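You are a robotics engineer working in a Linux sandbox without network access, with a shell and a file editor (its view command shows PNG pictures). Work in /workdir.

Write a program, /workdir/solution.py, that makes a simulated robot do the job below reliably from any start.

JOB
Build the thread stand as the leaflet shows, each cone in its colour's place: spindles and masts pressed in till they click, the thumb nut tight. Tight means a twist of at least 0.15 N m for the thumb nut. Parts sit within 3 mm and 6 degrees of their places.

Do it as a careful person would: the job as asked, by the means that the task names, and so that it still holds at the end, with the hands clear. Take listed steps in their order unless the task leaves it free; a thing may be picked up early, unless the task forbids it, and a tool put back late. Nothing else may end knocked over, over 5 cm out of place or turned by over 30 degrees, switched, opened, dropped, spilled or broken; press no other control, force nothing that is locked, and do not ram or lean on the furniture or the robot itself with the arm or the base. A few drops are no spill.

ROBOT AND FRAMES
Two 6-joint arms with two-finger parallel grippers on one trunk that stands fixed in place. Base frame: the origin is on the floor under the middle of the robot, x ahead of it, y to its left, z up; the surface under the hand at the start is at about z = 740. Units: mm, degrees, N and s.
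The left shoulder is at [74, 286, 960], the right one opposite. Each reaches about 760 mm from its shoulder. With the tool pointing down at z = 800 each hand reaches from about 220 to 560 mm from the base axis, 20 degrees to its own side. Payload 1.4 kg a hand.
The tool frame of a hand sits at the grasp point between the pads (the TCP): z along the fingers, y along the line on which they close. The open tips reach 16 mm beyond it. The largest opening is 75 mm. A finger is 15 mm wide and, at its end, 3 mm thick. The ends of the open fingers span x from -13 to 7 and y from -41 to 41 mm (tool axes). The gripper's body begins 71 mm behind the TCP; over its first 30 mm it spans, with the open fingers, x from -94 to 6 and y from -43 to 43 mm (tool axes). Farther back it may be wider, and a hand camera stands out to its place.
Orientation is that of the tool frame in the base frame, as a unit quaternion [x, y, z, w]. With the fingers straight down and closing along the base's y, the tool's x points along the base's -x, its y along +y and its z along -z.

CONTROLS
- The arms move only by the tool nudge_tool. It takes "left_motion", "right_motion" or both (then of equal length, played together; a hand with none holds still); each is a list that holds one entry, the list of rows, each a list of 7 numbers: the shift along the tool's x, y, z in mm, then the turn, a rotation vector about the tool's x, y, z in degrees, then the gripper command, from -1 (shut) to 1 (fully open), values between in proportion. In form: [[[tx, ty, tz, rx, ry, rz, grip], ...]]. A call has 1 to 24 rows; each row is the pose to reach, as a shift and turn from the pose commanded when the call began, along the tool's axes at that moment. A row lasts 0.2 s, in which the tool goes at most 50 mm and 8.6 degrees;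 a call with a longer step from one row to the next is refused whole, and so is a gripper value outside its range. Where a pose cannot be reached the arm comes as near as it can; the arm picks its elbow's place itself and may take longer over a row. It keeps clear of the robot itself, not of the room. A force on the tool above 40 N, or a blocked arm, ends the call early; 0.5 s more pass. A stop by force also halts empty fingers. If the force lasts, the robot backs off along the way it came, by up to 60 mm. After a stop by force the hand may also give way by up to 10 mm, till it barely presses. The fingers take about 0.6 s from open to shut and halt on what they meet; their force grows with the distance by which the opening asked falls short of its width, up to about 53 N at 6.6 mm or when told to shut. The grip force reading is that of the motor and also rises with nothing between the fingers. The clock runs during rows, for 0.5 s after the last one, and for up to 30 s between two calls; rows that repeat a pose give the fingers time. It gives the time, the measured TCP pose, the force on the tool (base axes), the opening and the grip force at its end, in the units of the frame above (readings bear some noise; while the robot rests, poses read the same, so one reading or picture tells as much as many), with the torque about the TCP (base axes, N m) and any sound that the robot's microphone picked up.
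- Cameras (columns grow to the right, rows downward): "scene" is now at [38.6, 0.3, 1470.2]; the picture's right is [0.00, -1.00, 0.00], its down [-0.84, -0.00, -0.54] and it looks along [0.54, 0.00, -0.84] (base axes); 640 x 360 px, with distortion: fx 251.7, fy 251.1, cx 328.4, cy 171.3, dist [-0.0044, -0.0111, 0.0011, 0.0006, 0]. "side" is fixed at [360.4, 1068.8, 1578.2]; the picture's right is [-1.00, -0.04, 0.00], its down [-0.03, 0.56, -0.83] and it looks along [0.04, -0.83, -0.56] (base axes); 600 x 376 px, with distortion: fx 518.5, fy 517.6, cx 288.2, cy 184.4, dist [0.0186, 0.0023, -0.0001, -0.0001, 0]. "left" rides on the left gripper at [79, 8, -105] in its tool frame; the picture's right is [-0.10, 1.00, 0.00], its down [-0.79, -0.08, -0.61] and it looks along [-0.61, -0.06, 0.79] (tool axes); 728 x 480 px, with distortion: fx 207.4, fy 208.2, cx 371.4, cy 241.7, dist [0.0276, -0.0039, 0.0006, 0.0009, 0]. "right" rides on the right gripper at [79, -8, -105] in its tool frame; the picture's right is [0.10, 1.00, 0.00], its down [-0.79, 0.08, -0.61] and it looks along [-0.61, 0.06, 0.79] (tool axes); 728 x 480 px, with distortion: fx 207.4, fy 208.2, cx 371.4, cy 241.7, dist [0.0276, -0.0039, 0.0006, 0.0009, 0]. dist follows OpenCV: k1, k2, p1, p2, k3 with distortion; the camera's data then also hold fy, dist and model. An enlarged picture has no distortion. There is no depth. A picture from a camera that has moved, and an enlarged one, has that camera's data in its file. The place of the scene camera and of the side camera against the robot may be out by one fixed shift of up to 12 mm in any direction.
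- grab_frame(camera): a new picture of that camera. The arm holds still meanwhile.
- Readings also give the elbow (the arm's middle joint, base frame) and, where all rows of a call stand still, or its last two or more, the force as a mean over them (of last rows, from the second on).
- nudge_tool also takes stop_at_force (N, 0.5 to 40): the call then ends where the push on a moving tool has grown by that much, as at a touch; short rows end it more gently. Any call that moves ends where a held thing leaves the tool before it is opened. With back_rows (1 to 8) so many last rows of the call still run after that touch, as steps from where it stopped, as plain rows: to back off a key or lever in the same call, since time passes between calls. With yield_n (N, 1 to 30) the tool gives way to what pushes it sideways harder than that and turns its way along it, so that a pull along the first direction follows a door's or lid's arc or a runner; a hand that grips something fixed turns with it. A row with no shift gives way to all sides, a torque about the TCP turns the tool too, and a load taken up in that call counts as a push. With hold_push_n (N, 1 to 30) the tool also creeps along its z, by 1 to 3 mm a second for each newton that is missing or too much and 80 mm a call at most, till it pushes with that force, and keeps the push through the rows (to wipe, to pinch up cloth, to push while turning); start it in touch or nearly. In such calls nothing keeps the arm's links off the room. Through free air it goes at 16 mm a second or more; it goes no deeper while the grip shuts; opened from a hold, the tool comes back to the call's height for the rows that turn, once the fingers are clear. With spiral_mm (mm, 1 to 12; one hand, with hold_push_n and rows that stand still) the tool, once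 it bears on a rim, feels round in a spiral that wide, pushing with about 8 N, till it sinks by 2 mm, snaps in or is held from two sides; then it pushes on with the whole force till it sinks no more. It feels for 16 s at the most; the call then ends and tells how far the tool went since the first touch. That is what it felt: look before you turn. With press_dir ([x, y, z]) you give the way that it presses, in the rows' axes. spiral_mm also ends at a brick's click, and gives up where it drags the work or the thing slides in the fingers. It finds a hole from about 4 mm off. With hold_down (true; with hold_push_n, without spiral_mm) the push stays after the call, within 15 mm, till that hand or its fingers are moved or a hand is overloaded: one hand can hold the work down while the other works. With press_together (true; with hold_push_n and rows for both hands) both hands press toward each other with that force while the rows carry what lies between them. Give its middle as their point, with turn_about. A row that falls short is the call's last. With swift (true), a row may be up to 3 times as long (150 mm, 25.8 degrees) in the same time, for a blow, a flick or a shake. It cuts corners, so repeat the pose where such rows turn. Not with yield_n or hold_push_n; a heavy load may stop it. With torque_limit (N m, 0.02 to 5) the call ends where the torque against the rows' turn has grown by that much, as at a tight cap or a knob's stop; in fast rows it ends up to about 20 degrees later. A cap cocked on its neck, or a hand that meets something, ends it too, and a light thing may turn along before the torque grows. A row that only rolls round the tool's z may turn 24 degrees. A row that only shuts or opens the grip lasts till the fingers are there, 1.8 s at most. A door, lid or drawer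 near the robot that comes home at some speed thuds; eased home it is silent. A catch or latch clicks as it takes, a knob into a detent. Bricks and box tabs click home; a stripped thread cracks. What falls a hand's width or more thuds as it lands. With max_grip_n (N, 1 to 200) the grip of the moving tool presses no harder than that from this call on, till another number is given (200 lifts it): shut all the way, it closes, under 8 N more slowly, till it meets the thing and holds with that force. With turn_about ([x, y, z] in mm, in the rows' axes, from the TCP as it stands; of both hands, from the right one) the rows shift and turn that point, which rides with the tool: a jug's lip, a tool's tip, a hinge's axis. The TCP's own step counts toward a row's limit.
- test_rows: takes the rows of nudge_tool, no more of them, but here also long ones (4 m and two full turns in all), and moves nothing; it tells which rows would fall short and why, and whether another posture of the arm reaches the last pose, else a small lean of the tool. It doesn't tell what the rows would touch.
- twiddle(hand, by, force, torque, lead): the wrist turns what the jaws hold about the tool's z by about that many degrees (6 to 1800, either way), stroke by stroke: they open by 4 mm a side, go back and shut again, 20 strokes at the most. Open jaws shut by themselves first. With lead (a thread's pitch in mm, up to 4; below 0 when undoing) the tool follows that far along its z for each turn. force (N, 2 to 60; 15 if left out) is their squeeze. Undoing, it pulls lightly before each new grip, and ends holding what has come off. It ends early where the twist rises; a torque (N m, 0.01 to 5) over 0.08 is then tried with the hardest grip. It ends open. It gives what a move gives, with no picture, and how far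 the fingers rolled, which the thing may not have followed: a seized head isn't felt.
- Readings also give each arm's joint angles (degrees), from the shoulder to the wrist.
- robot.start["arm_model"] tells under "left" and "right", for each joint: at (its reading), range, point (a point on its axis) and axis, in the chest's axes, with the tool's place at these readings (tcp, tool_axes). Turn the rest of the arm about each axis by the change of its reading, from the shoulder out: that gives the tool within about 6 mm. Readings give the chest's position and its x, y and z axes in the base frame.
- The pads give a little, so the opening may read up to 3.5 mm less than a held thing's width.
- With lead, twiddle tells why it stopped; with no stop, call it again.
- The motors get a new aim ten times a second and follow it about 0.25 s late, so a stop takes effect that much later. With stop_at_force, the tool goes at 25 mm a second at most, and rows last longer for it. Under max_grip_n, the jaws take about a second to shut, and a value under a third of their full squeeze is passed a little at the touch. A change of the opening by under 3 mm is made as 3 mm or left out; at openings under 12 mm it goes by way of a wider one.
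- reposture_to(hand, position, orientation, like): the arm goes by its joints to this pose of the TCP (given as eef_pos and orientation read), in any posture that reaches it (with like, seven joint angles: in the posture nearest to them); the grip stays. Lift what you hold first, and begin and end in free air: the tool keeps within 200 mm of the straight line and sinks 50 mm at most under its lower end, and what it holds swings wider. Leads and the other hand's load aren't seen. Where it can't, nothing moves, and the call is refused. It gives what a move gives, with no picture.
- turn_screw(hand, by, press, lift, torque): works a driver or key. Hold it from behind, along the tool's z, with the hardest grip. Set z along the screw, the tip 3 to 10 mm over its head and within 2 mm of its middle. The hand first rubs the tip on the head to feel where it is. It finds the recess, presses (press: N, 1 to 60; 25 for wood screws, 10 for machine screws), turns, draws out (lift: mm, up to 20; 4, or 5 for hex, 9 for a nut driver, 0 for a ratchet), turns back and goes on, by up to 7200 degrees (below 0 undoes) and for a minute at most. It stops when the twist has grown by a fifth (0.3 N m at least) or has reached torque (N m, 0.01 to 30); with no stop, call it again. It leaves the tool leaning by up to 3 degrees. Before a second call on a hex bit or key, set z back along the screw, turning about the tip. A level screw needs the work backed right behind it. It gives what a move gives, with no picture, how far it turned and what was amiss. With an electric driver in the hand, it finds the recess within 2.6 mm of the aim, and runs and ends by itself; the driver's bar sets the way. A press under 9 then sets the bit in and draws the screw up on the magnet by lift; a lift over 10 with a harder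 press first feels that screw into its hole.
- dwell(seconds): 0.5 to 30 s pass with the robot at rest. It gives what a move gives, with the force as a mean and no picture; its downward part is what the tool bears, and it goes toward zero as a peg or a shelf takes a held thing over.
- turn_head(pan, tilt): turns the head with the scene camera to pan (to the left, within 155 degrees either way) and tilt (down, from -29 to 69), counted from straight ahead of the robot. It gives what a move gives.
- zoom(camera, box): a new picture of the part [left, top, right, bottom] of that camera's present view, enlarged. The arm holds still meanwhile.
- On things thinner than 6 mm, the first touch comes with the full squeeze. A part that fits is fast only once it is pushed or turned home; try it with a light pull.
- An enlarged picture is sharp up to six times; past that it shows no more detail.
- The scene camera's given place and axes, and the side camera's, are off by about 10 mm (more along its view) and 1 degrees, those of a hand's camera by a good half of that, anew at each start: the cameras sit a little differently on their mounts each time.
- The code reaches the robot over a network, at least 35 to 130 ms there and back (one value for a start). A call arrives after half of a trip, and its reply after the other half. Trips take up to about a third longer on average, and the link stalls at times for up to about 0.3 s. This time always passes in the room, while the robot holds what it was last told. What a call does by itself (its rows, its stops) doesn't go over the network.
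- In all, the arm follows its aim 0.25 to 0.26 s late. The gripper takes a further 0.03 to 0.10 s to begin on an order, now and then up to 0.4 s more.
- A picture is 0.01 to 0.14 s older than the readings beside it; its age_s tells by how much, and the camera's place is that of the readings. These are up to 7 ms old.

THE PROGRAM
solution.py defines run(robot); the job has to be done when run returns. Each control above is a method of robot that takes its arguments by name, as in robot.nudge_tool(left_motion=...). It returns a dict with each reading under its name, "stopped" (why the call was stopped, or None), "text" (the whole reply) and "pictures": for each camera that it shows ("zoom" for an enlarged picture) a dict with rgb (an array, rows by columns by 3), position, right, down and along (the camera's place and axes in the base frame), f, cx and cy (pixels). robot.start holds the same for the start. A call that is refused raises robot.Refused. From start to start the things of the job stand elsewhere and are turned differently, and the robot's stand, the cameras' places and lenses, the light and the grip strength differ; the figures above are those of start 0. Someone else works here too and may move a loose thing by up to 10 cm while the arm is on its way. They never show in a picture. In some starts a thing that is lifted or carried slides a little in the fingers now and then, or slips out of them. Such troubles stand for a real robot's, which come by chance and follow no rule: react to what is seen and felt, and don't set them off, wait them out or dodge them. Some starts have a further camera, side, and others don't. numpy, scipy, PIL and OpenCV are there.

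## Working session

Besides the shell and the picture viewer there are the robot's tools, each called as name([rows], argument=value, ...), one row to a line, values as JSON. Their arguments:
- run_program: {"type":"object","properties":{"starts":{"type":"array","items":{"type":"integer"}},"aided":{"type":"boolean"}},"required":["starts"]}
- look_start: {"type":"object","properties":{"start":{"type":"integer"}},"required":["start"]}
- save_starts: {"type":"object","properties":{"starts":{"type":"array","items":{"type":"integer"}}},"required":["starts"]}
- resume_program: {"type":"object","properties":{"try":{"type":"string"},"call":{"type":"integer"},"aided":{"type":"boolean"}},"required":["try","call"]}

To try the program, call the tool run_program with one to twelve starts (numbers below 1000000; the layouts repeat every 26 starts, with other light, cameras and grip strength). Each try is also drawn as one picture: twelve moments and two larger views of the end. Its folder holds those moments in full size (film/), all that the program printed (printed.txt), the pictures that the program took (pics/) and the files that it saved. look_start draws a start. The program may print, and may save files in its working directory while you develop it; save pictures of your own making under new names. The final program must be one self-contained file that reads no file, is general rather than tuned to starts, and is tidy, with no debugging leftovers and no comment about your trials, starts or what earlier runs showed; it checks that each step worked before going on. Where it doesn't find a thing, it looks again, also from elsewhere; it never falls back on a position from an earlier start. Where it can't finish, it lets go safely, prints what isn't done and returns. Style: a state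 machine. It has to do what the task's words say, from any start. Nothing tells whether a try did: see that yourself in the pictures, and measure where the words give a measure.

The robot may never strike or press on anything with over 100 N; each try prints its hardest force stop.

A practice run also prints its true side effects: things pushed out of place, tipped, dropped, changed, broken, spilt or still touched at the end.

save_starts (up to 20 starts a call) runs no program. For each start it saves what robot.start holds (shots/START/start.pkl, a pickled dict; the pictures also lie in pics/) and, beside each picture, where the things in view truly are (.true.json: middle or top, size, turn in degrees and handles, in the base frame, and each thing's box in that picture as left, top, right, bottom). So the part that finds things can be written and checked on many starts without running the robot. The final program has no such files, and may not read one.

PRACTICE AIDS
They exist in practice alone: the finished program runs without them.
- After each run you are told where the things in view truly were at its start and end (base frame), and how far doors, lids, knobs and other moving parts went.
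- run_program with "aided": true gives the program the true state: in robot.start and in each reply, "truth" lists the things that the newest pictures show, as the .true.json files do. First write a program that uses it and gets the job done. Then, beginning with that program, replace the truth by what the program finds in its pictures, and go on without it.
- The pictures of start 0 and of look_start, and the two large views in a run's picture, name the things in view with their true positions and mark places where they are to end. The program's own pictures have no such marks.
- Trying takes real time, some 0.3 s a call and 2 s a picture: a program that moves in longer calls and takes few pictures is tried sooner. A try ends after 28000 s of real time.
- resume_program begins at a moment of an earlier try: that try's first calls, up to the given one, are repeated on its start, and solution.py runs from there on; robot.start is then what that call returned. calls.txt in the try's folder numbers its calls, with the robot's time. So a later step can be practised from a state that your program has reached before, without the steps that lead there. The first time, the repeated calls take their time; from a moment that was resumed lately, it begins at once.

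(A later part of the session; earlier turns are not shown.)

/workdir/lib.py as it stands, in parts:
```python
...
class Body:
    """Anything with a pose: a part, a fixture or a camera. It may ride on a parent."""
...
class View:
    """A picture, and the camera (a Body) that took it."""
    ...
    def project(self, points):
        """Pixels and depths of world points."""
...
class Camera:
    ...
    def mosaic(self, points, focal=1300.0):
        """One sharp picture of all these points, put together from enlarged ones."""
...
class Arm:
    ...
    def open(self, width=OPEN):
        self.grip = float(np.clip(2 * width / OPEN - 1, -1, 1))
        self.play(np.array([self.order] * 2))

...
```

run_program(starts=[26,27,28,29,30,31,32,33,34,35,36,37], aided=true)

```text
start 26: the program ran to its end; ended at 39 s after 40 calls; force stops 0; side effects: none; picture: runs/025_start26/film.png
truly, at the start (base frame, mm): cone dish middle [357.0, 343.0, 750.0], turned -169.0 degrees; cone holder middle [326.0, 29.0, 771.0], turned 15.0 degrees; navy thread cone middle [702.0, 185.0, 792.0], turned 54.0 degrees; cone dish middle [568.0, 101.0, 754.0], turned -35.0 degrees; cone holder middle [720.0, 309.0, 762.0], turned 75.0 degrees; pink thread cone middle [473.0, 371.0, 792.0], turned 176.0 degrees; cone dish middle [356.0, 257.0, 754.0], turned 5.0 degrees; cone holder middle [523.0, 180.0, 771.0], turned 39.0 degrees; yellow thread cone middle [518.0, 258.0, 801.0], turned -105.0 degrees; thread guide middle [538.0, -512.0, 757.0], turned -72.0 degrees; spacer collar middle [380.0, -465.0, 761.0], turned -90.0 degrees; spindle middle [380.0, -290.0, 802.0], turned -90.0 degrees; spindle middle [380.0, -345.0, 802.0], turned -90.0 degrees;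 spindle middle [380.0, -400.0, 802.0], turned -90.0 degrees; black mast middle [455.0, -300.0, 818.0], turned -90.0 degrees; silver mast middle [455.0, -375.0, 826.0], turned -90.0 degrees
truly, at the end (base frame, mm): cone dish middle [357.0, 343.0, 750.0], turned -169.0 degrees; cone holder middle [326.0, 29.0, 771.0], turned 15.0 degrees; navy thread cone middle [702.0, 185.0, 792.0], turned 54.0 degrees; cone dish middle [568.0, 101.0, 754.0], turned -35.0 degrees; cone holder middle [720.0, 309.0, 762.0], turned 75.0 degrees; pink thread cone middle [473.0, 371.0, 792.0], turned 176.0 degrees; cone dish middle [356.0, 257.0, 754.0], turned 5.0 degrees; cone holder middle [523.0, 180.0, 771.0], turned 39.0 degrees; yellow thread cone middle [518.0, 258.0, 801.0], turned -105.0 degrees; thread guide middle [538.0, -512.0, 757.0], turned -72.0 degrees; spacer collar middle [380.0, -465.0, 761.0], turned -90.0 degrees; spindle middle [380.0, -290.0, 802.0], turned -90.0 degrees; spindle middle [380.0, -345.0, 802.0], turned -90.0 degrees; spindle middle [380.0, -400.0, 802.0], turned -90.0 degrees; black mast middle [455.0, -300.0, 818.0], turned -90.0 degrees; silver mast middle [455.0, -375.0, 826.0], turned -90.0 degrees

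start 27: the program ran to its end; ended at 42 s after 44 calls; force stops 0; side effects: none; picture: runs/025_start27/film.png
truly, at the start (base frame, mm): cone dish middle [503.0, 395.0, 754.0], turned 61.0 degrees; cone holder middle [514.0, 306.0, 771.0], turned -113.0 degrees; navy thread cone middle [676.0, 207.0, 801.0], turned 72.0 degrees; cone dish middle [712.0, 342.0, 751.0], turned -7.0 degrees; cone holder middle [410.0, 318.0, 771.0], turned -15.0 degrees; pink thread cone middle [411.0, 186.0, 801.0], turned -107.0 degrees; cone dish middle [450.0, -99.0, 754.0], turned 82.0 degrees; cone holder middle [420.0, 400.0, 771.0], turned 134.0 degrees; yellow thread cone middle [597.0, 459.0, 792.0], turned -64.0 degrees; thread guide middle [630.0, -341.0, 757.0], turned -91.0 degrees; spacer collar middle [430.0, -365.0, 761.0], turned -90.0 degrees; spindle middle [430.0, -190.0, 802.0], turned -90.0 degrees; spindle middle [430.0, -245.0, 802.0], turned -90.0 degrees; spindle middle [430.0, -300.0, 802.0], turned -90.0 degrees; black mast middle [505.0, -200.0, 818.0], turned -90.0 degrees; silver mast middle [505.0, -275.0, 826.0], turned -90.0 degrees
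truly, at the end (base frame, mm): cone dish middle [503.0, 395.0, 754.0], turned 61.0 degrees; cone holder middle [514.0, 306.0, 771.0], turned -113.0 degrees; navy thread cone middle [676.0, 207.0, 801.0], turned 72.0 degrees; cone dish middle [712.0, 342.0, 751.0], turned -7.0 degrees; cone holder middle [410.0, 318.0, 771.0], turned -15.0 degrees; pink thread cone middle [411.0, 186.0, 801.0], turned -107.0 degrees; cone dish middle [450.0, -99.0, 754.0], turned 82.0 degrees; cone holder middle [420.0, 400.0, 771.0], turned 134.0 degrees; yellow thread cone middle [597.0, 459.0, 792.0], turned -64.0 degrees; thread guide middle [630.0, -341.0, 757.0], turned -91.0 degrees; spacer collar middle [430.0, -365.0, 761.0], turned -90.0 degrees; spindle middle [430.0, -190.0, 802.0], turned -90.0 degrees; spindle middle [430.0, -245.0, 802.0], turned -90.0 degrees; spindle middle [430.0, -300.0, 802.0], turned -90.0 degrees; black mast middle [505.0, -200.0, 818.0], turned -90.0 degrees; silver mast middle [505.0, -275.0, 826.0], turned -90.0 degrees

start 28: the program ran to its end; ended at 39 s after 40 calls; force stops 0; side effects: none; picture: runs/025_start28/film.png
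truly, at the start (base frame, mm): cone dish middle [445.0, 172.0, 754.0], turned 157.0 degrees; cone holder middle [602.0, 256.0, 771.0], turned -58.0 degrees; navy thread cone middle [678.0, 447.0, 801.0], turned -165.0 degrees; cone dish middle [688.0, 282.0, 754.0], turned 2.0 degrees; cone holder middle [484.0, 398.0, 771.0], turned -4.0 degrees; pink thread cone middle [425.0, 547.0, 792.0], turned -156.0 degrees; cone dish middle [390.0, 288.0, 754.0], turned -86.0 degrees; cone holder middle [430.0, -8.0, 771.0], turned 71.0 degrees; yellow thread cone middle [549.0, 513.0, 792.0], turned 150.0 degrees; thread guide middle [646.0, -294.0, 757.0], turned 123.0 degrees; spacer collar middle [430.0, -315.0, 761.0], turned -90.0 degrees; spindle middle [430.0, -140.0, 802.0], turned -90.0 degrees; spindle middle [430.0, -195.0, 802.0], turned -90.0 degrees; spindle middle [430.0, -250.0, 802.0], turned -90.0 degrees; black mast middle [505.0, -150.0, 818.0], turned -90.0 degrees; silver mast middle [505.0, -225.0, 826.0], turned -90.0 degrees
truly, at the end (base frame, mm): cone dish middle [445.0, 172.0, 754.0], turned 157.0 degrees; cone holder middle [602.0, 256.0, 771.0], turned -58.0 degrees; navy thread cone middle [678.0, 447.0, 801.0], turned -165.0 degrees; cone dish middle [688.0, 282.0, 754.0], turned 2.0 degrees; cone holder middle [484.0, 398.0, 771.0], turned -4.0 degrees; pink thread cone middle [425.0, 547.0, 792.0], turned -156.0 degrees; cone dish middle [390.0, 288.0, 754.0], turned -86.0 degrees; cone holder middle [430.0, -8.0, 771.0], turned 71.0 degrees; yellow thread cone middle [549.0, 513.0, 792.0], turned 150.0 degrees; thread guide middle [646.0, -294.0, 757.0], turned 123.0 degrees; spacer collar middle [430.0, -315.0, 761.0], turned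 -90.0 degrees; spindle middle [430.0, -140.0, 802.0], turned -90.0 degrees; spindle middle [430.0, -195.0, 802.0], turned -90.0 degrees; spindle middle [430.0, -250.0, 802.0], turned -90.0 degrees; black mast middle [505.0, -150.0, 818.0], turned -90.0 degrees; silver mast middle [505.0, -225.0, 826.0], turned -90.0 degrees

start 29: the program ran to its end; ended at 43 s after 44 calls; force stops 0; side effects: none; picture: runs/025_start29/film.png
truly, at the start (base frame, mm): cone dish middle [354.0, 20.0, 754.0], turned 109.0 degrees; cone holder middle [416.0, 286.0, 771.0], turned 162.0 degrees; navy thread cone middle [495.0, 152.0, 801.0], turned 154.0 degrees; cone dish middle [414.0, 379.0, 745.0], turned 28.0 degrees; cone holder middle [702.0, 190.0, 762.0], turned 65.0 degrees; pink thread cone middle [529.0, 353.0, 792.0], turned -25.0 degrees; cone dish middle [651.0, 291.0, 753.0], turned -86.0 degrees; cone holder middle [380.0, 105.0, 771.0], turned -90.0 degrees; yellow thread cone middle [627.0, 81.0, 801.0], turned 29.0 degrees; thread guide middle [549.0, -355.0, 757.0], turned -84.0 degrees; spacer collar middle [380.0, -465.0, 761.0], turned -90.0 degrees; spindle middle [380.0, -290.0, 802.0], turned -90.0 degrees; spindle middle [380.0, -345.0, 802.0], turned -90.0 degrees; spindle middle [380.0, -400.0, 802.0], turned -90.0 degrees; black mast middle [455.0, -300.0, 818.0], turned -90.0 degrees; silver mast middle [455.0, -375.0, 826.0], turned -90.0 degrees
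truly, at the end (base frame, mm): cone dish middle [354.0, 20.0, 754.0], turned 109.0 degrees; cone holder middle [416.0, 286.0, 771.0], turned 162.0 degrees; navy thread cone middle [495.0, 152.0, 801.0], turned 154.0 degrees; cone dish middle [414.0, 379.0, 745.0], turned 28.0 degrees; cone holder middle [702.0, 190.0, 762.0], turned 65.0 degrees; pink thread cone middle [529.0, 353.0, 792.0], turned -25.0 degrees; cone dish middle [651.0, 291.0, 753.0], turned -86.0 degrees; cone holder middle [380.0, 105.0, 771.0], turned -90.0 degrees; yellow thread cone middle [627.0, 81.0, 801.0], turned 29.0 degrees; thread guide middle [549.0, -355.0, 757.0], turned -84.0 degrees; spacer collar middle [380.0, -465.0, 761.0], turned -90.0 degrees; spindle middle [380.0, -290.0, 802.0], turned -90.0 degrees; spindle middle [380.0, -345.0, 802.0], turned -90.0 degrees; spindle middle [380.0, -400.0, 802.0], turned -90.0 degrees; black mast middle [455.0, -300.0, 818.0], turned -90.0 degrees; silver mast middle [455.0, -375.0, 826.0], turned -90.0 degrees

start 30: the program ran to its end; ended at 41 s after 44 calls; force stops 0; side effects: none; picture: runs/025_start30/film.png
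truly, at the start (base frame, mm): cone dish middle [499.0, 381.0, 752.0], turned -151.0 degrees; cone holder middle [379.0, 362.0, 771.0], turned -172.0 degrees; navy thread cone middle [791.0, 197.0, 792.0], turned 143.0 degrees; cone dish middle [529.0, 169.0, 754.0], turned -26.0 degrees; cone holder middle [442.0, 242.0, 771.0], turned -10.0 degrees; pink thread cone middle [632.0, 174.0, 801.0], turned -99.0 degrees; cone dish middle [372.0, 35.0, 754.0], turned -23.0 degrees; cone holder middle [449.0, 149.0, 771.0], turned 127.0 degrees; yellow thread cone middle [722.0, 366.0, 762.0], turned 98.0 degrees; thread guide middle [577.0, -311.0, 757.0], turned 54.0 degrees; spacer collar middle [380.0, -415.0, 761.0], turned -90.0 degrees; spindle middle [380.0, -240.0, 802.0], turned -90.0 degrees; spindle middle [380.0, -295.0, 802.0], turned -90.0 degrees; spindle middle [380.0, -350.0, 802.0], turned -90.0 degrees; black mast middle [455.0, -250.0, 818.0], turned -90.0 degrees; silver mast middle [455.0, -325.0, 826.0], turned -90.0 degrees
truly, at the end (base frame, mm): cone dish middle [499.0, 381.0, 752.0], turned -151.0 degrees; cone holder middle [379.0, 362.0, 771.0], turned -172.0 degrees; navy thread cone middle [791.0, 197.0, 792.0], turned 143.0 degrees; cone dish middle [529.0, 169.0, 754.0], turned -26.0 degrees; cone holder middle [442.0, 242.0, 771.0], turned -10.0 degrees; pink thread cone middle [632.0, 174.0, 801.0], turned -99.0 degrees; cone dish middle [372.0, 35.0, 754.0], turned -23.0 degrees; cone holder middle [449.0, 149.0, 771.0], turned 127.0 degrees; yellow thread cone middle [722.0, 366.0, 762.0], turned 98.0 degrees; thread guide middle [577.0, -311.0, 757.0], turned 54.0 degrees; spacer collar middle [380.0, -415.0, 761.0],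 turned -90.0 degrees; spindle middle [380.0, -240.0, 802.0], turned -90.0 degrees; spindle middle [380.0, -295.0, 802.0], turned -90.0 degrees; spindle middle [380.0, -350.0, 802.0], turned -90.0 degrees; black mast middle [455.0, -250.0, 818.0], turned -90.0 degrees; silver mast middle [455.0, -325.0, 826.0], turned -90.0 degrees

start 31: the program ran to its end; ended at 39 s after 44 calls; force stops 0; side effects: none; picture: runs/025_start31/film.png
truly, at the start (base frame, mm): cone dish middle [368.0, 380.0, 745.0], turned 106.0 degrees; cone holder middle [422.0, 260.0, 771.0], turned -176.0 degrees; navy thread cone middle [500.0, 98.0, 801.0], turned 73.0 degrees; cone dish middle [684.0, 293.0, 745.0], turned -74.0 degrees; cone holder middle [418.0, -110.0, 771.0], turned -61.0 degrees; pink thread cone middle [350.0, 256.0, 801.0], turned -76.0 degrees; cone dish middle [386.0, -11.0, 754.0], turned 28.0 degrees; cone holder middle [575.0, 158.0, 771.0], turned 23.0 degrees; yellow thread cone middle [578.0, 309.0, 801.0], turned 84.0 degrees; thread guide middle [598.0, -388.0, 757.0], turned -94.0 degrees; spacer collar middle [380.0, -465.0, 761.0], turned -90.0 degrees; spindle middle [380.0, -290.0, 802.0], turned -90.0 degrees; spindle middle [380.0, -345.0, 802.0], turned -90.0 degrees; spindle middle [380.0, -400.0, 802.0], turned -90.0 degrees; black mast middle [455.0, -300.0, 818.0], turned -90.0 degrees; silver mast middle [455.0, -375.0, 826.0], turned -90.0 degrees
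truly, at the end (base frame, mm): cone dish middle [368.0, 380.0, 745.0], turned 106.0 degrees; cone holder middle [422.0, 260.0, 771.0], turned -176.0 degrees; navy thread cone middle [500.0, 98.0, 801.0], turned 73.0 degrees; cone dish middle [684.0, 293.0, 745.0], turned -74.0 degrees; cone holder middle [418.0, -110.0, 771.0], turned -61.0 degrees; pink thread cone middle [350.0, 256.0, 801.0], turned -76.0 degrees; cone dish middle [386.0, -11.0, 754.0], turned 28.0 degrees; cone holder middle [575.0, 158.0, 771.0], turned 23.0 degrees; yellow thread cone middle [578.0, 309.0, 801.0], turned 84.0 degrees; thread guide middle [598.0, -388.0, 757.0], turned -94.0 degrees; spacer collar middle [380.0, -465.0, 761.0], turned -90.0 degrees; spindle middle [380.0, -290.0, 802.0], turned -90.0 degrees; spindle middle [380.0, -345.0, 802.0], turned -90.0 degrees; spindle middle [380.0, -400.0, 802.0], turned -90.0 degrees; black mast middle [455.0, -300.0, 818.0], turned -90.0 degrees; silver mast middle [455.0, -375.0, 826.0], turned -90.0 degrees

start 32: the program ran to its end; ended at 39 s after 40 calls; force stops 0; side effects: none; picture: runs/025_start32/film.png
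truly, at the start (base frame, mm): cone dish middle [506.0, 312.0, 754.0], turned 116.0 degrees; cone holder middle [369.0, 213.0, 771.0], turned 125.0 degrees; navy thread cone middle [702.0, 434.0, 762.0], turned -44.0 degrees; cone dish middle [521.0, 217.0, 754.0], turned 151.0 degrees; cone holder middle [515.0, 422.0, 762.0], turned 90.0 degrees; pink thread cone middle [596.0, 130.0, 801.0], turned 178.0 degrees; cone dish middle [445.0, 129.0, 754.0], turned -173.0 degrees; cone holder middle [356.0, 433.0, 762.0], turned 81.0 degrees; yellow thread cone middle [769.0, 250.0, 792.0], turned 21.0 degrees; thread guide middle [578.0, -340.0, 757.0], turned -90.0 degrees; spacer collar middle [380.0, -415.0, 761.0], turned -90.0 degrees; spindle middle [380.0, -240.0, 802.0], turned -90.0 degrees; spindle middle [380.0, -295.0, 802.0], turned -90.0 degrees; spindle middle [380.0, -350.0, 802.0], turned -90.0 degrees; black mast middle [455.0, -250.0, 818.0], turned -90.0 degrees; silver mast middle [455.0, -325.0, 826.0], turned -90.0 degrees
truly, at the end (base frame, mm): cone dish middle [506.0, 312.0, 754.0], turned 116.0 degrees; cone holder middle [369.0, 213.0, 771.0], turned 125.0 degrees; navy thread cone middle [702.0, 434.0, 762.0], turned -44.0 degrees; cone dish middle [521.0, 217.0, 754.0], turned 151.0 degrees; cone holder middle [515.0, 422.0, 762.0], turned 90.0 degrees; pink thread cone middle [596.0, 130.0, 801.0], turned 178.0 degrees; cone dish middle [445.0, 129.0, 754.0], turned -173.0 degrees; cone holder middle [356.0, 433.0, 762.0], turned 81.0 degrees; yellow thread cone middle [769.0, 250.0, 792.0], turned 21.0 degrees; thread guide middle [578.0, -340.0, 757.0], turned -90.0 degrees; spacer collar middle [380.0, -415.0, 761.0], turned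 -90.0 degrees; spindle middle [380.0, -240.0, 802.0], turned -90.0 degrees; spindle middle [380.0, -295.0, 802.0], turned -90.0 degrees; spindle middle [380.0, -350.0, 802.0], turned -90.0 degrees; black mast middle [455.0, -250.0, 818.0], turned -90.0 degrees; silver mast middle [455.0, -325.0, 826.0], turned -90.0 degrees

start 33: the program ran to its end; ended at 42 s after 40 calls; force stops 0; side effects: none; picture: runs/025_start33/film.png
truly, at the start (base frame, mm): cone dish middle [689.0, 355.0, 754.0], turned 95.0 degrees; cone holder middle [548.0, 177.0, 771.0], turned 27.0 degrees; navy thread cone middle [640.0, 206.0, 801.0], turned -59.0 degrees; cone dish middle [475.0, 279.0, 754.0], turned 162.0 degrees; cone holder middle [388.0, -7.0, 771.0], turned 88.0 degrees; pink thread cone middle [604.0, 505.0, 762.0], turned -176.0 degrees; cone dish middle [456.0, 71.0, 754.0], turned -154.0 degrees; cone holder middle [577.0, 356.0, 771.0], turned 121.0 degrees; yellow thread cone middle [475.0, 499.0, 792.0], turned -125.0 degrees; thread guide middle [695.0, -331.0, 757.0], turned -163.0 degrees; spacer collar middle [430.0, -365.0, 761.0], turned -90.0 degrees; spindle middle [430.0, -190.0, 802.0], turned -90.0 degrees; spindle middle [430.0, -245.0, 802.0], turned -90.0 degrees; spindle middle [430.0, -300.0, 802.0], turned -90.0 degrees; black mast middle [505.0, -200.0, 818.0], turned -90.0 degrees; silver mast middle [505.0, -275.0, 826.0], turned -90.0 degrees
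truly, at the end (base frame, mm): cone dish middle [689.0, 355.0, 754.0], turned 95.0 degrees; cone holder middle [548.0, 177.0, 771.0], turned 27.0 degrees; navy thread cone middle [640.0, 206.0, 801.0], turned -59.0 degrees; cone dish middle [475.0, 279.0, 754.0], turned 162.0 degrees; cone holder middle [388.0, -7.0, 771.0], turned 88.0 degrees; pink thread cone middle [604.0, 505.0, 762.0], turned -176.0 degrees; cone dish middle [456.0, 71.0, 754.0], turned -154.0 degrees; cone holder middle [577.0, 356.0, 771.0], turned 121.0 degrees; yellow thread cone middle [475.0, 499.0, 792.0], turned -125.0 degrees; thread guide middle [695.0, -331.0, 757.0], turned -163.0 degrees; spacer collar middle [430.0, -365.0, 761.0], turned -90.0 degrees; spindle middle [430.0, -190.0, 802.0], turned -90.0 degrees; spindle middle [430.0, -245.0, 802.0], turned -90.0 degrees; spindle middle [430.0, -300.0, 802.0], turned -90.0 degrees; black mast middle [505.0, -200.0, 818.0], turned -90.0 degrees; silver mast middle [505.0, -275.0, 826.0], turned -90.0 degrees

start 34: the program ran to its end; ended at 44 s after 44 calls; force stops 0; side effects: none; picture: runs/025_start34/film.png
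truly, at the start (base frame, mm): cone dish middle [458.0, 261.0, 754.0], turned -123.0 degrees; cone holder middle [563.0, 401.0, 762.0], turned 144.0 degrees; navy thread cone middle [564.0, 317.0, 801.0], turned 115.0 degrees; cone dish middle [385.0, 434.0, 745.0], turned 1.0 degrees; cone holder middle [500.0, 417.0, 762.0], turned -103.0 degrees; pink thread cone middle [361.0, 282.0, 801.0], turned 26.0 degrees; cone dish middle [391.0, 40.0, 754.0], turned 84.0 degrees; cone holder middle [330.0, 361.0, 771.0], turned 130.0 degrees; yellow thread cone middle [466.0, 154.0, 801.0], turned -97.0 degrees; thread guide middle [562.0, -421.0, 757.0], turned -168.0 degrees; spacer collar middle [380.0, -415.0, 761.0], turned -90.0 degrees; spindle middle [380.0, -240.0, 802.0], turned -90.0 degrees; spindle middle [380.0, -295.0, 802.0], turned -90.0 degrees; spindle middle [380.0, -350.0, 802.0], turned -90.0 degrees; black mast middle [455.0, -250.0, 818.0], turned -90.0 degrees; silver mast middle [455.0, -325.0, 826.0], turned -90.0 degrees
truly, at the end (base frame, mm): cone dish middle [458.0, 261.0, 754.0], turned -123.0 degrees; cone holder middle [563.0, 401.0, 762.0], turned 144.0 degrees; navy thread cone middle [564.0, 317.0, 801.0], turned 115.0 degrees; cone dish middle [385.0, 434.0, 745.0], turned 1.0 degrees; cone holder middle [500.0, 417.0, 762.0], turned -103.0 degrees; pink thread cone middle [361.0, 282.0, 801.0], turned 26.0 degrees; cone dish middle [391.0, 40.0, 754.0], turned 84.0 degrees; cone holder middle [330.0, 361.0, 771.0], turned 130.0 degrees; yellow thread cone middle [466.0, 154.0, 801.0], turned -97.0 degrees; thread guide middle [562.0, -421.0, 757.0], turned -168.0 degrees; spacer collar middle [380.0, -415.0, 761.0], turned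 -90.0 degrees; spindle middle [380.0, -240.0, 802.0], turned -90.0 degrees; spindle middle [380.0, -295.0, 802.0], turned -90.0 degrees; spindle middle [380.0, -350.0, 802.0], turned -90.0 degrees; black mast middle [455.0, -250.0, 818.0], turned -90.0 degrees; silver mast middle [455.0, -325.0, 826.0], turned -90.0 degrees

start 35: the program ran to its end; ended at 42 s after 44 calls; force stops 0; side effects: none; picture: runs/025_start35/film.png
truly, at the start (base frame, mm): cone dish middle [625.0, 140.0, 754.0], turned 140.0 degrees; cone holder middle [393.0, 369.0, 771.0], turned -175.0 degrees; navy thread cone middle [737.0, 393.0, 792.0], turned 72.0 degrees; cone dish middle [511.0, 221.0, 754.0], turned 100.0 degrees; cone holder middle [528.0, 145.0, 771.0], turned -86.0 degrees; pink thread cone middle [342.0, 60.0, 801.0], turned 58.0 degrees; cone dish middle [386.0, -58.0, 754.0], turned 9.0 degrees; cone holder middle [434.0, 250.0, 771.0], turned -114.0 degrees; yellow thread cone middle [727.0, 239.0, 762.0], turned 100.0 degrees; thread guide middle [553.0, -301.0, 757.0], turned 93.0 degrees; spacer collar middle [380.0, -415.0, 761.0], turned -90.0 degrees; spindle middle [380.0, -240.0, 802.0], turned -90.0 degrees; spindle middle [380.0, -295.0, 802.0], turned -90.0 degrees; spindle middle [380.0, -350.0, 802.0], turned -90.0 degrees; black mast middle [455.0, -250.0, 818.0], turned -90.0 degrees; silver mast middle [455.0, -325.0, 826.0], turned -90.0 degrees
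truly, at the end (base frame, mm): cone dish middle [625.0, 140.0, 754.0], turned 140.0 degrees; cone holder middle [393.0, 369.0, 771.0], turned -175.0 degrees; navy thread cone middle [737.0, 393.0, 792.0], turned 72.0 degrees; cone dish middle [511.0, 221.0, 754.0], turned 100.0 degrees; cone holder middle [528.0, 145.0, 771.0], turned -86.0 degrees; pink thread cone middle [342.0, 60.0, 801.0], turned 58.0 degrees; cone dish middle [386.0, -58.0, 754.0], turned 9.0 degrees; cone holder middle [434.0, 250.0, 771.0], turned -114.0 degrees; yellow thread cone middle [727.0, 239.0, 762.0], turned 100.0 degrees; thread guide middle [553.0, -301.0, 757.0], turned 93.0 degrees; spacer collar middle [380.0, -415.0, 761.0], turned -90.0 degrees; spindle middle [380.0, -240.0, 802.0], turned -90.0 degrees; spindle middle [380.0, -295.0, 802.0], turned -90.0 degrees; spindle middle [380.0, -350.0, 802.0], turned -90.0 degrees; black mast middle [455.0, -250.0, 818.0], turned -90.0 degrees; silver mast middle [455.0, -325.0, 826.0], turned -90.0 degrees

start 36: the program ran to its end; ended at 40 s after 40 calls; force stops 0; side effects: none; picture: runs/025_start36/film.png
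truly, at the start (base frame, mm): cone dish middle [414.0, 148.0, 754.0], turned 64.0 degrees; cone holder middle [455.0, 234.0, 771.0], turned -155.0 degrees; navy thread cone middle [521.0, 403.0, 792.0], turned 110.0 degrees; cone dish middle [418.0, 389.0, 751.0], turned -157.0 degrees; cone holder middle [756.0, 266.0, 762.0], turned 68.0 degrees; pink thread cone middle [592.0, 137.0, 801.0], turned 72.0 degrees; cone dish middle [704.0, 436.0, 745.0], turned -174.0 degrees; cone holder middle [416.0, 64.0, 771.0], turned -27.0 degrees; yellow thread cone middle [630.0, 280.0, 801.0], turned -112.0 degrees; thread guide middle [682.0, -384.0, 759.0], turned 117.0 degrees; spacer collar middle [430.0, -415.0, 761.0], turned -90.0 degrees; spindle middle [430.0, -240.0, 802.0], turned -90.0 degrees; spindle middle [430.0, -295.0, 802.0], turned -90.0 degrees; spindle middle [430.0, -350.0, 802.0], turned -90.0 degrees; black mast middle [505.0, -250.0, 818.0], turned -90.0 degrees; silver mast middle [505.0, -325.0, 826.0], turned -90.0 degrees
truly, at the end (base frame, mm): cone dish middle [414.0, 148.0, 754.0], turned 64.0 degrees; cone holder middle [455.0, 234.0, 771.0], turned -155.0 degrees; navy thread cone middle [521.0, 403.0, 792.0], turned 110.0 degrees; cone dish middle [418.0, 389.0, 751.0], turned -157.0 degrees; cone holder middle [756.0, 266.0, 762.0], turned 68.0 degrees; pink thread cone middle [592.0, 137.0, 801.0], turned 72.0 degrees; cone dish middle [704.0, 436.0, 745.0], turned -174.0 degrees; cone holder middle [416.0, 64.0, 771.0], turned -27.0 degrees; yellow thread cone middle [630.0, 280.0, 801.0], turned -112.0 degrees; thread guide middle [682.0, -384.0, 759.0], turned 117.0 degrees; spacer collar middle [430.0, -415.0, 761.0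], turned -90.0 degrees; spindle middle [430.0, -240.0, 802.0], turned -90.0 degrees; spindle middle [430.0, -295.0, 802.0], turned -90.0 degrees; spindle middle [430.0, -350.0, 802.0], turned -90.0 degrees; black mast middle [505.0, -250.0, 818.0], turned -90.0 degrees; silver mast middle [505.0, -325.0, 826.0], turned -90.0 degrees

start 37: the program ran to its end; ended at 39 s after 44 calls; force stops 0; side effects: none; picture: runs/025_start37/film.png
truly, at the start (base frame, mm): cone dish middle [451.0, 60.0, 754.0], turned 6.0 degrees; cone holder middle [419.0, 137.0, 771.0], turned -112.0 degrees; navy thread cone middle [468.0, 446.0, 762.0], turned -168.0 degrees; cone dish middle [525.0, 274.0, 754.0], turned 89.0 degrees; cone holder middle [428.0, 274.0, 771.0], turned 105.0 degrees; pink thread cone middle [594.0, 356.0, 801.0], turned 89.0 degrees; cone dish middle [744.0, 217.0, 745.0], turned 80.0 degrees; cone holder middle [410.0, -26.0, 771.0], turned -108.0 degrees; yellow thread cone middle [676.0, 340.0, 801.0], turned -89.0 degrees; thread guide middle [606.0, -299.0, 757.0], turned 109.0 degrees; spacer collar middle [430.0, -415.0, 761.0], turned -90.0 degrees; spindle middle [430.0, -240.0, 802.0], turned -90.0 degrees; spindle middle [430.0, -295.0, 802.0], turned -90.0 degrees; spindle middle [430.0, -350.0, 802.0], turned -90.0 degrees; black mast middle [505.0, -250.0, 818.0], turned -90.0 degrees; silver mast middle [505.0, -325.0, 826.0], turned -90.0 degrees
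truly, at the end (base frame, mm): cone dish middle [451.0, 60.0, 754.0], turned 6.0 degrees; cone holder middle [419.0, 137.0, 771.0], turned -112.0 degrees; navy thread cone middle [468.0, 446.0, 762.0], turned -168.0 degrees; cone dish middle [525.0, 274.0, 754.0], turned 89.0 degrees; cone holder middle [428.0, 274.0, 771.0], turned 105.0 degrees; pink thread cone middle [594.0, 356.0, 801.0], turned 89.0 degrees; cone dish middle [744.0, 217.0, 745.0], turned 80.0 degrees; cone holder middle [410.0, -26.0, 771.0], turned -108.0 degrees; yellow thread cone middle [676.0, 340.0, 801.0], turned -89.0 degrees; thread guide middle [606.0, -299.0, 757.0], turned 109.0 degrees; spacer collar middle [430.0, -415.0, 761.0], turned -90.0 degrees; spindle middle [430.0, -240.0, 802.0], turned -90.0 degrees; spindle middle [430.0, -295.0, 802.0], turned -90.0 degrees; spindle middle [430.0, -350.0, 802.0], turned -90.0 degrees; black mast middle [505.0, -250.0, 818.0], turned -90.0 degrees; silver mast middle [505.0, -325.0, 826.0], turned -90.0 degrees
```

```bash
cd /workdir; tail -qn1 runs/025_*/say.txt; grep -h "sup 0.[0-6]" runs/025_*/say.txt; grep TEXT runs/025_*/say.txt | cut -c1-250 | head
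```

```text
[40] END pics 25 real 44 cpu 2
[44] END pics 29 real 41 cpu 2
[40] END pics 25 real 41 cpu 2
[44] END pics 29 real 45 cpu 2
[44] END pics 29 real 43 cpu 2
[44] END pics 29 real 44 cpu 2
[40] END pics 25 real 42 cpu 2
[40] END pics 25 real 38 cpu 2
[44] END pics 29 real 46 cpu 2
[44] END pics 29 real 45 cpu 2
[40] END pics 25 real 37 cpu 2
[44] END pics 29 real 42 cpu 2
[33] fit5 fingers sup 0.56/118 lens[-8.3 -1.0 10.4 -0.1 -0.1 0.1]
```

```bash
cd /workdir && grep -l "fingers sup 0.56" runs/025_*/say.txt; python3 - <<'E'
import cv2,numpy as np
ims=[cv2.imread(f'runs/025_start{k}/mosaic.png') for k in range(26,38)]
print([i.shape for i in ims])
ims=[cv2.resize(i,(760,380),interpolation=cv2.INTER_AREA) for i in ims]
m=np.vstack([np.hstack(ims[i:i+3]) for i in range(0,12,3)])
cv2.imwrite('tmp/m.png',m)
E
```

```text
runs/025_start33/say.txt
[(1032, 2465, 3), (1032, 2465, 3), (1031, 2465, 3), (1032, 2466, 3), (1031, 2464, 3), (1032, 2463, 3), (1033, 2468, 3), (1035, 2467, 3), (1030, 2465, 3), (1031, 2464, 3), (1034, 2467, 3), (1031, 2463, 3)]
```

View /workdir/tmp/m.png

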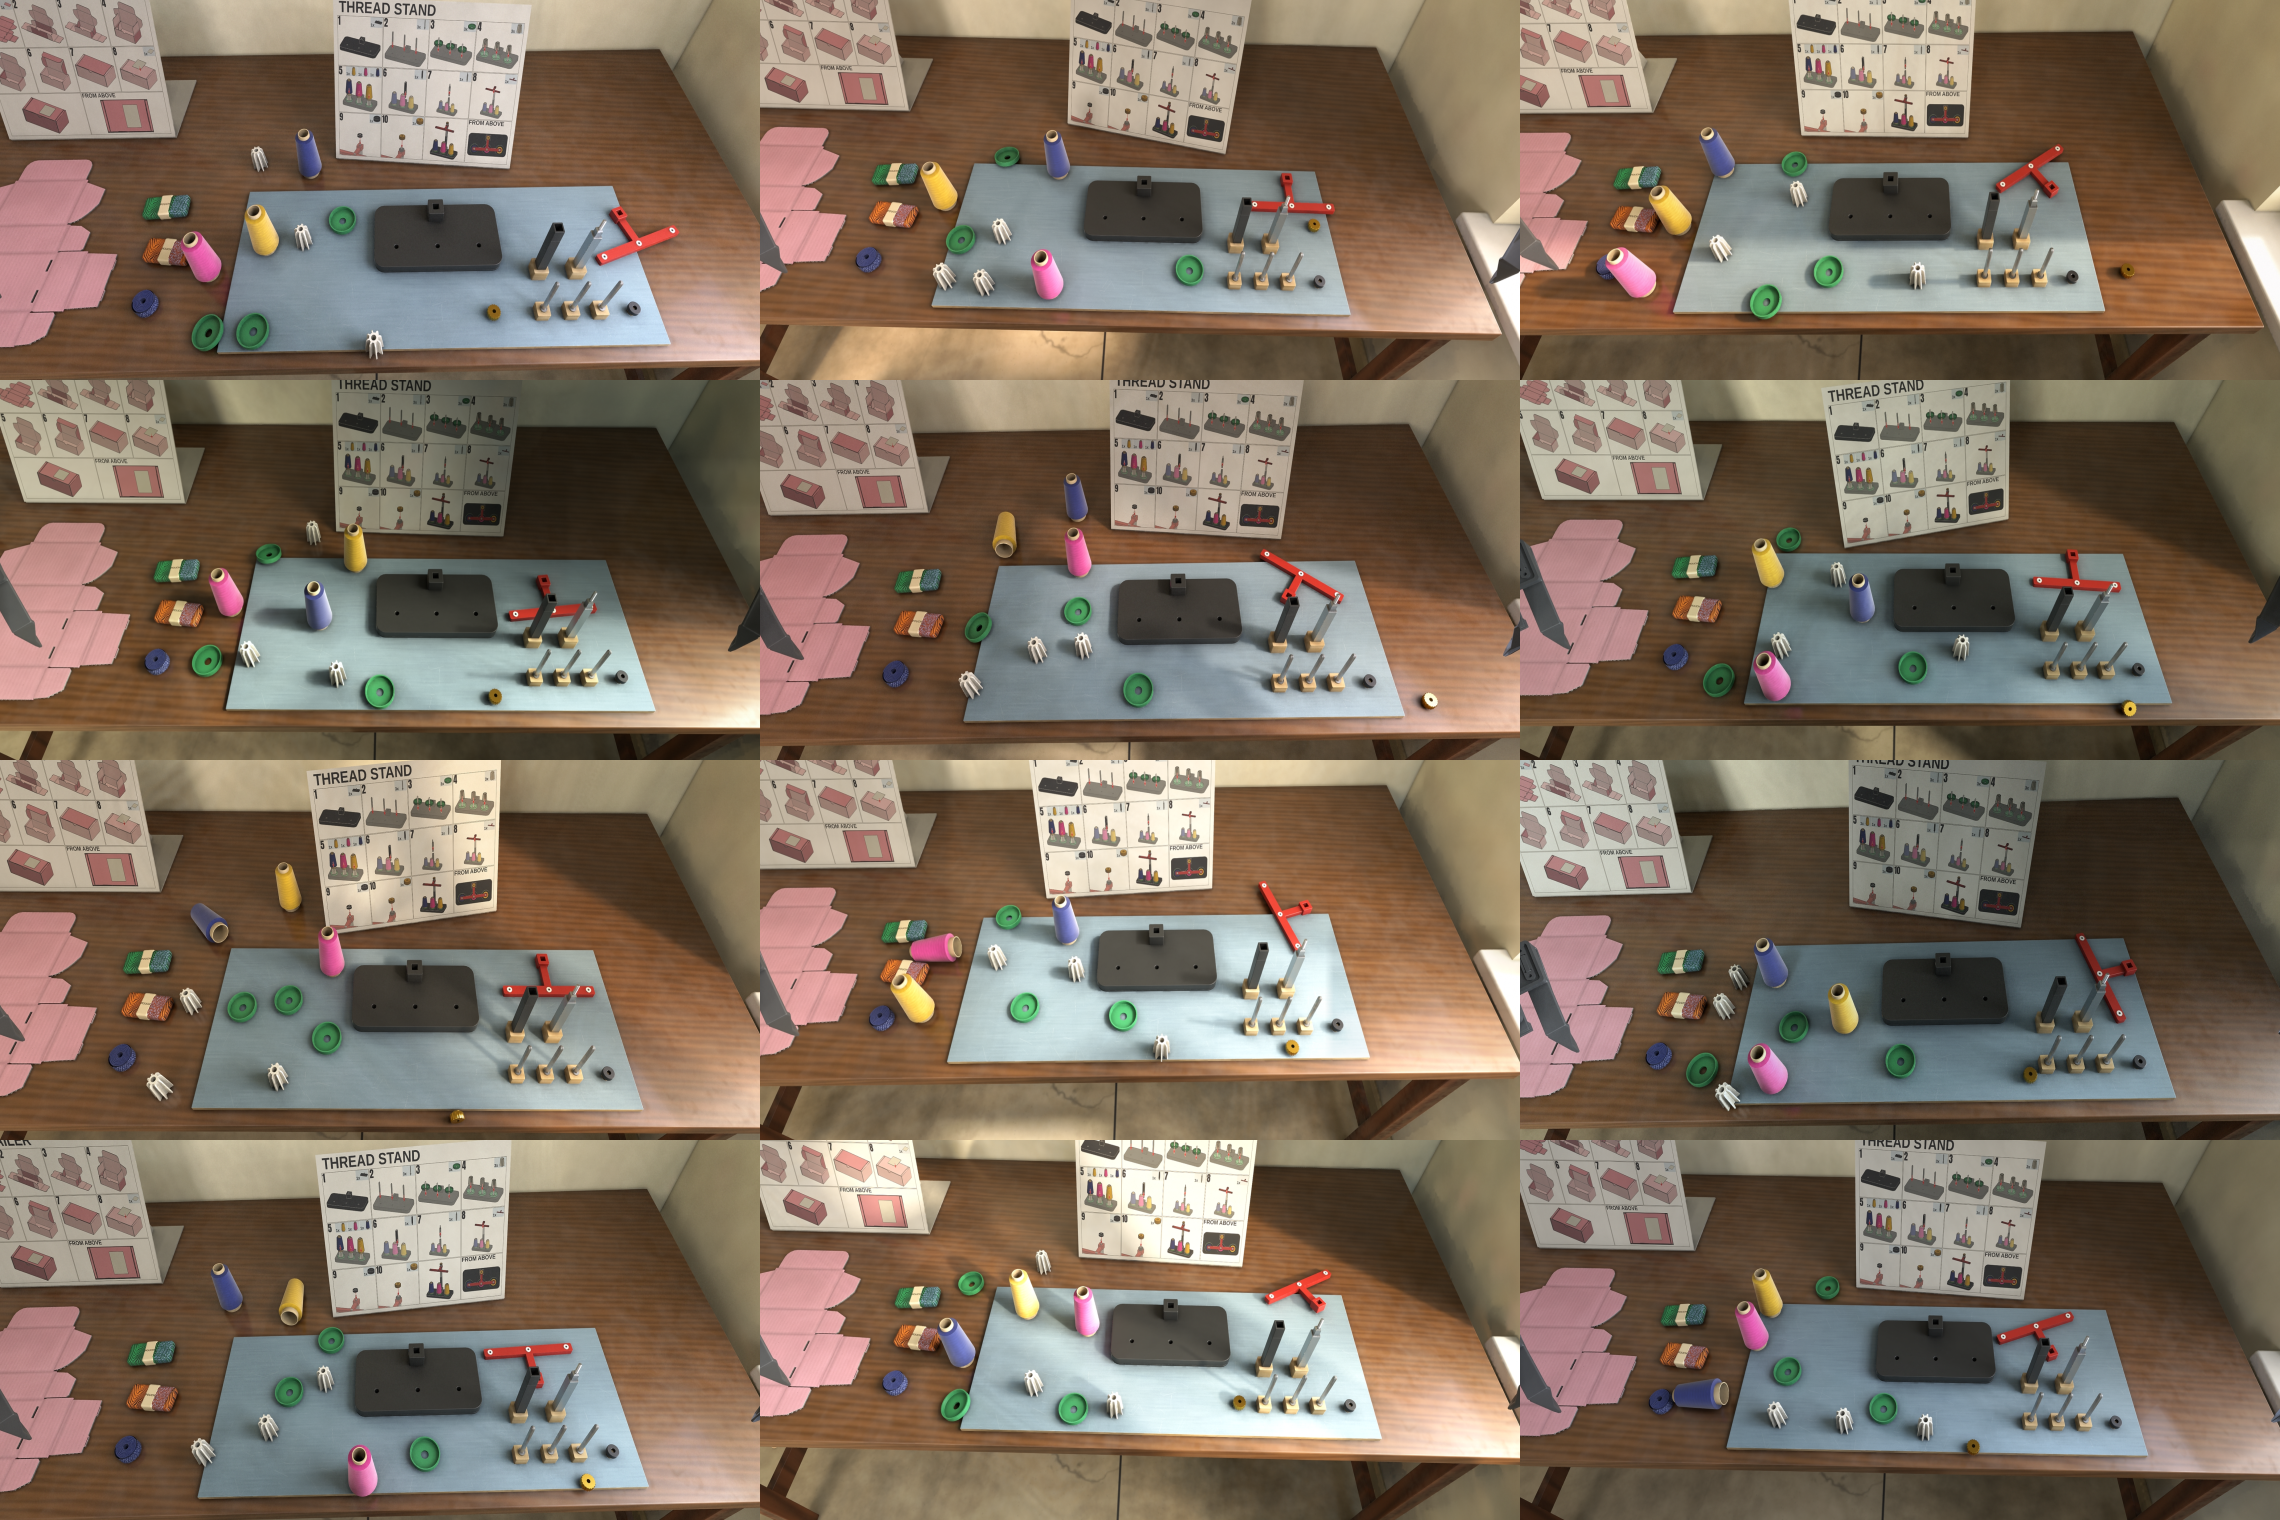

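```bash
cd /workdir && python3 - <<'E'
import pickle,numpy as np
for k in range(26,38):
    d=pickle.load(open(f'runs/025_start{k}/survey.pkl','rb'))
    T=d['truth']
    if k==26:
        for t in T:
            if not any(w in t['name'] for w in('cone ','spindle',' cone')) or 'base' in t['name']: print({a:b for a,b in t.items() if a!='box'})
    print(k,[(t['name'][:12],t['centre'],t['yaw'],t['tilt']) for t in T if (t.get('tilt',0)>2 and 'leaflet' not in t['name']) or t['name'] in('thumb nut','thread stand leaflet')])
E
```

```text
{'name': 'thread guide', 'centre': [538.0, -512.0, 757.0], 'size': [196.0, 88.0, 16.0], 'yaw': -72.0, 'tilt': 0, 'foot_top_z': [749.0, 765.0]}
{'name': 'spacer collar', 'centre': [380.0, -465.0, 761.0], 'size': [22.0, 22.0, 8.0], 'yaw': -90.0, 'tilt': 0, 'foot_top_z': [757.0, 765.0]}
{'name': 'black mast', 'centre': [455.0, -300.0, 818.0], 'size': [18.0, 18.0, 132.0], 'yaw': -90.0, 'tilt': 0, 'foot_top_z': [752.0, 884.0]}
{'name': 'silver mast', 'centre': [455.0, -375.0, 826.0], 'size': [16.0, 16.0, 148.0], 'yaw': -90.0, 'tilt': 0, 'foot_top_z': [752.0, 900.0]}
26 [('cone dish', [357.0, 343.0, 750.0], -169.0, 10)]
27 [('cone dish', [712.0, 342.0, 751.0], -7.0, 12)]
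28 []
29 [('cone dish', [651.0, 291.0, 753.0], -86.0, 16)]
30 [('cone dish', [499.0, 381.0, 752.0], -151.0, 14), ('yellow threa', [722.0, 366.0, 762.0], 98.0, 95)]
31 []
32 [('navy thread ', [702.0, 434.0, 762.0], -44.0, 95)]
33 [('pink thread ', [604.0, 505.0, 762.0], -176.0, 95)]
34 []
35 [('yellow threa', [727.0, 239.0, 762.0], 100.0, 95)]
36 [('cone dish', [418.0, 389.0, 751.0], -157.0, 12), ('thread guide', [682.0, -384.0, 759.0], 117.0, 7)]
37 [('navy thread ', [468.0, 446.0, 762.0], -168.0, 95)]
```

```bash
cd /workdir && python3 - <<'E'
import pickle,numpy as np,cv2
from lib import *
ims=[]
for k in range(26,38):
    d=pickle.load(open(f'runs/025_start{k}/survey.pkl','rb'))
    v=View(dict(rgb=d['rgb'],f=d['f'][0],cx=d['c'][0]+.5,cy=d['c'][1]+.5),Body('lens',d['pose']))
    t=[t for t in d['truth'] if t['name']=='thumb nut'][0]
    u=v.project(np.array(t['centre']))[0].astype(int)
    im=cv2.copyMakeBorder(d['rgb'],100,100,100,100,0)[u[1]+10:u[1]+190,u[0]+10:u[0]+190,::-1]
    ims.append(im)
cv2.imwrite('tmp/m.png',np.vstack([np.hstack(ims[:6]),np.hstack(ims[6:])]))
E
```

```text
Traceback (most recent call last):
  File "<stdin>", line 7, in <module>
IndexError: list index out of range
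```

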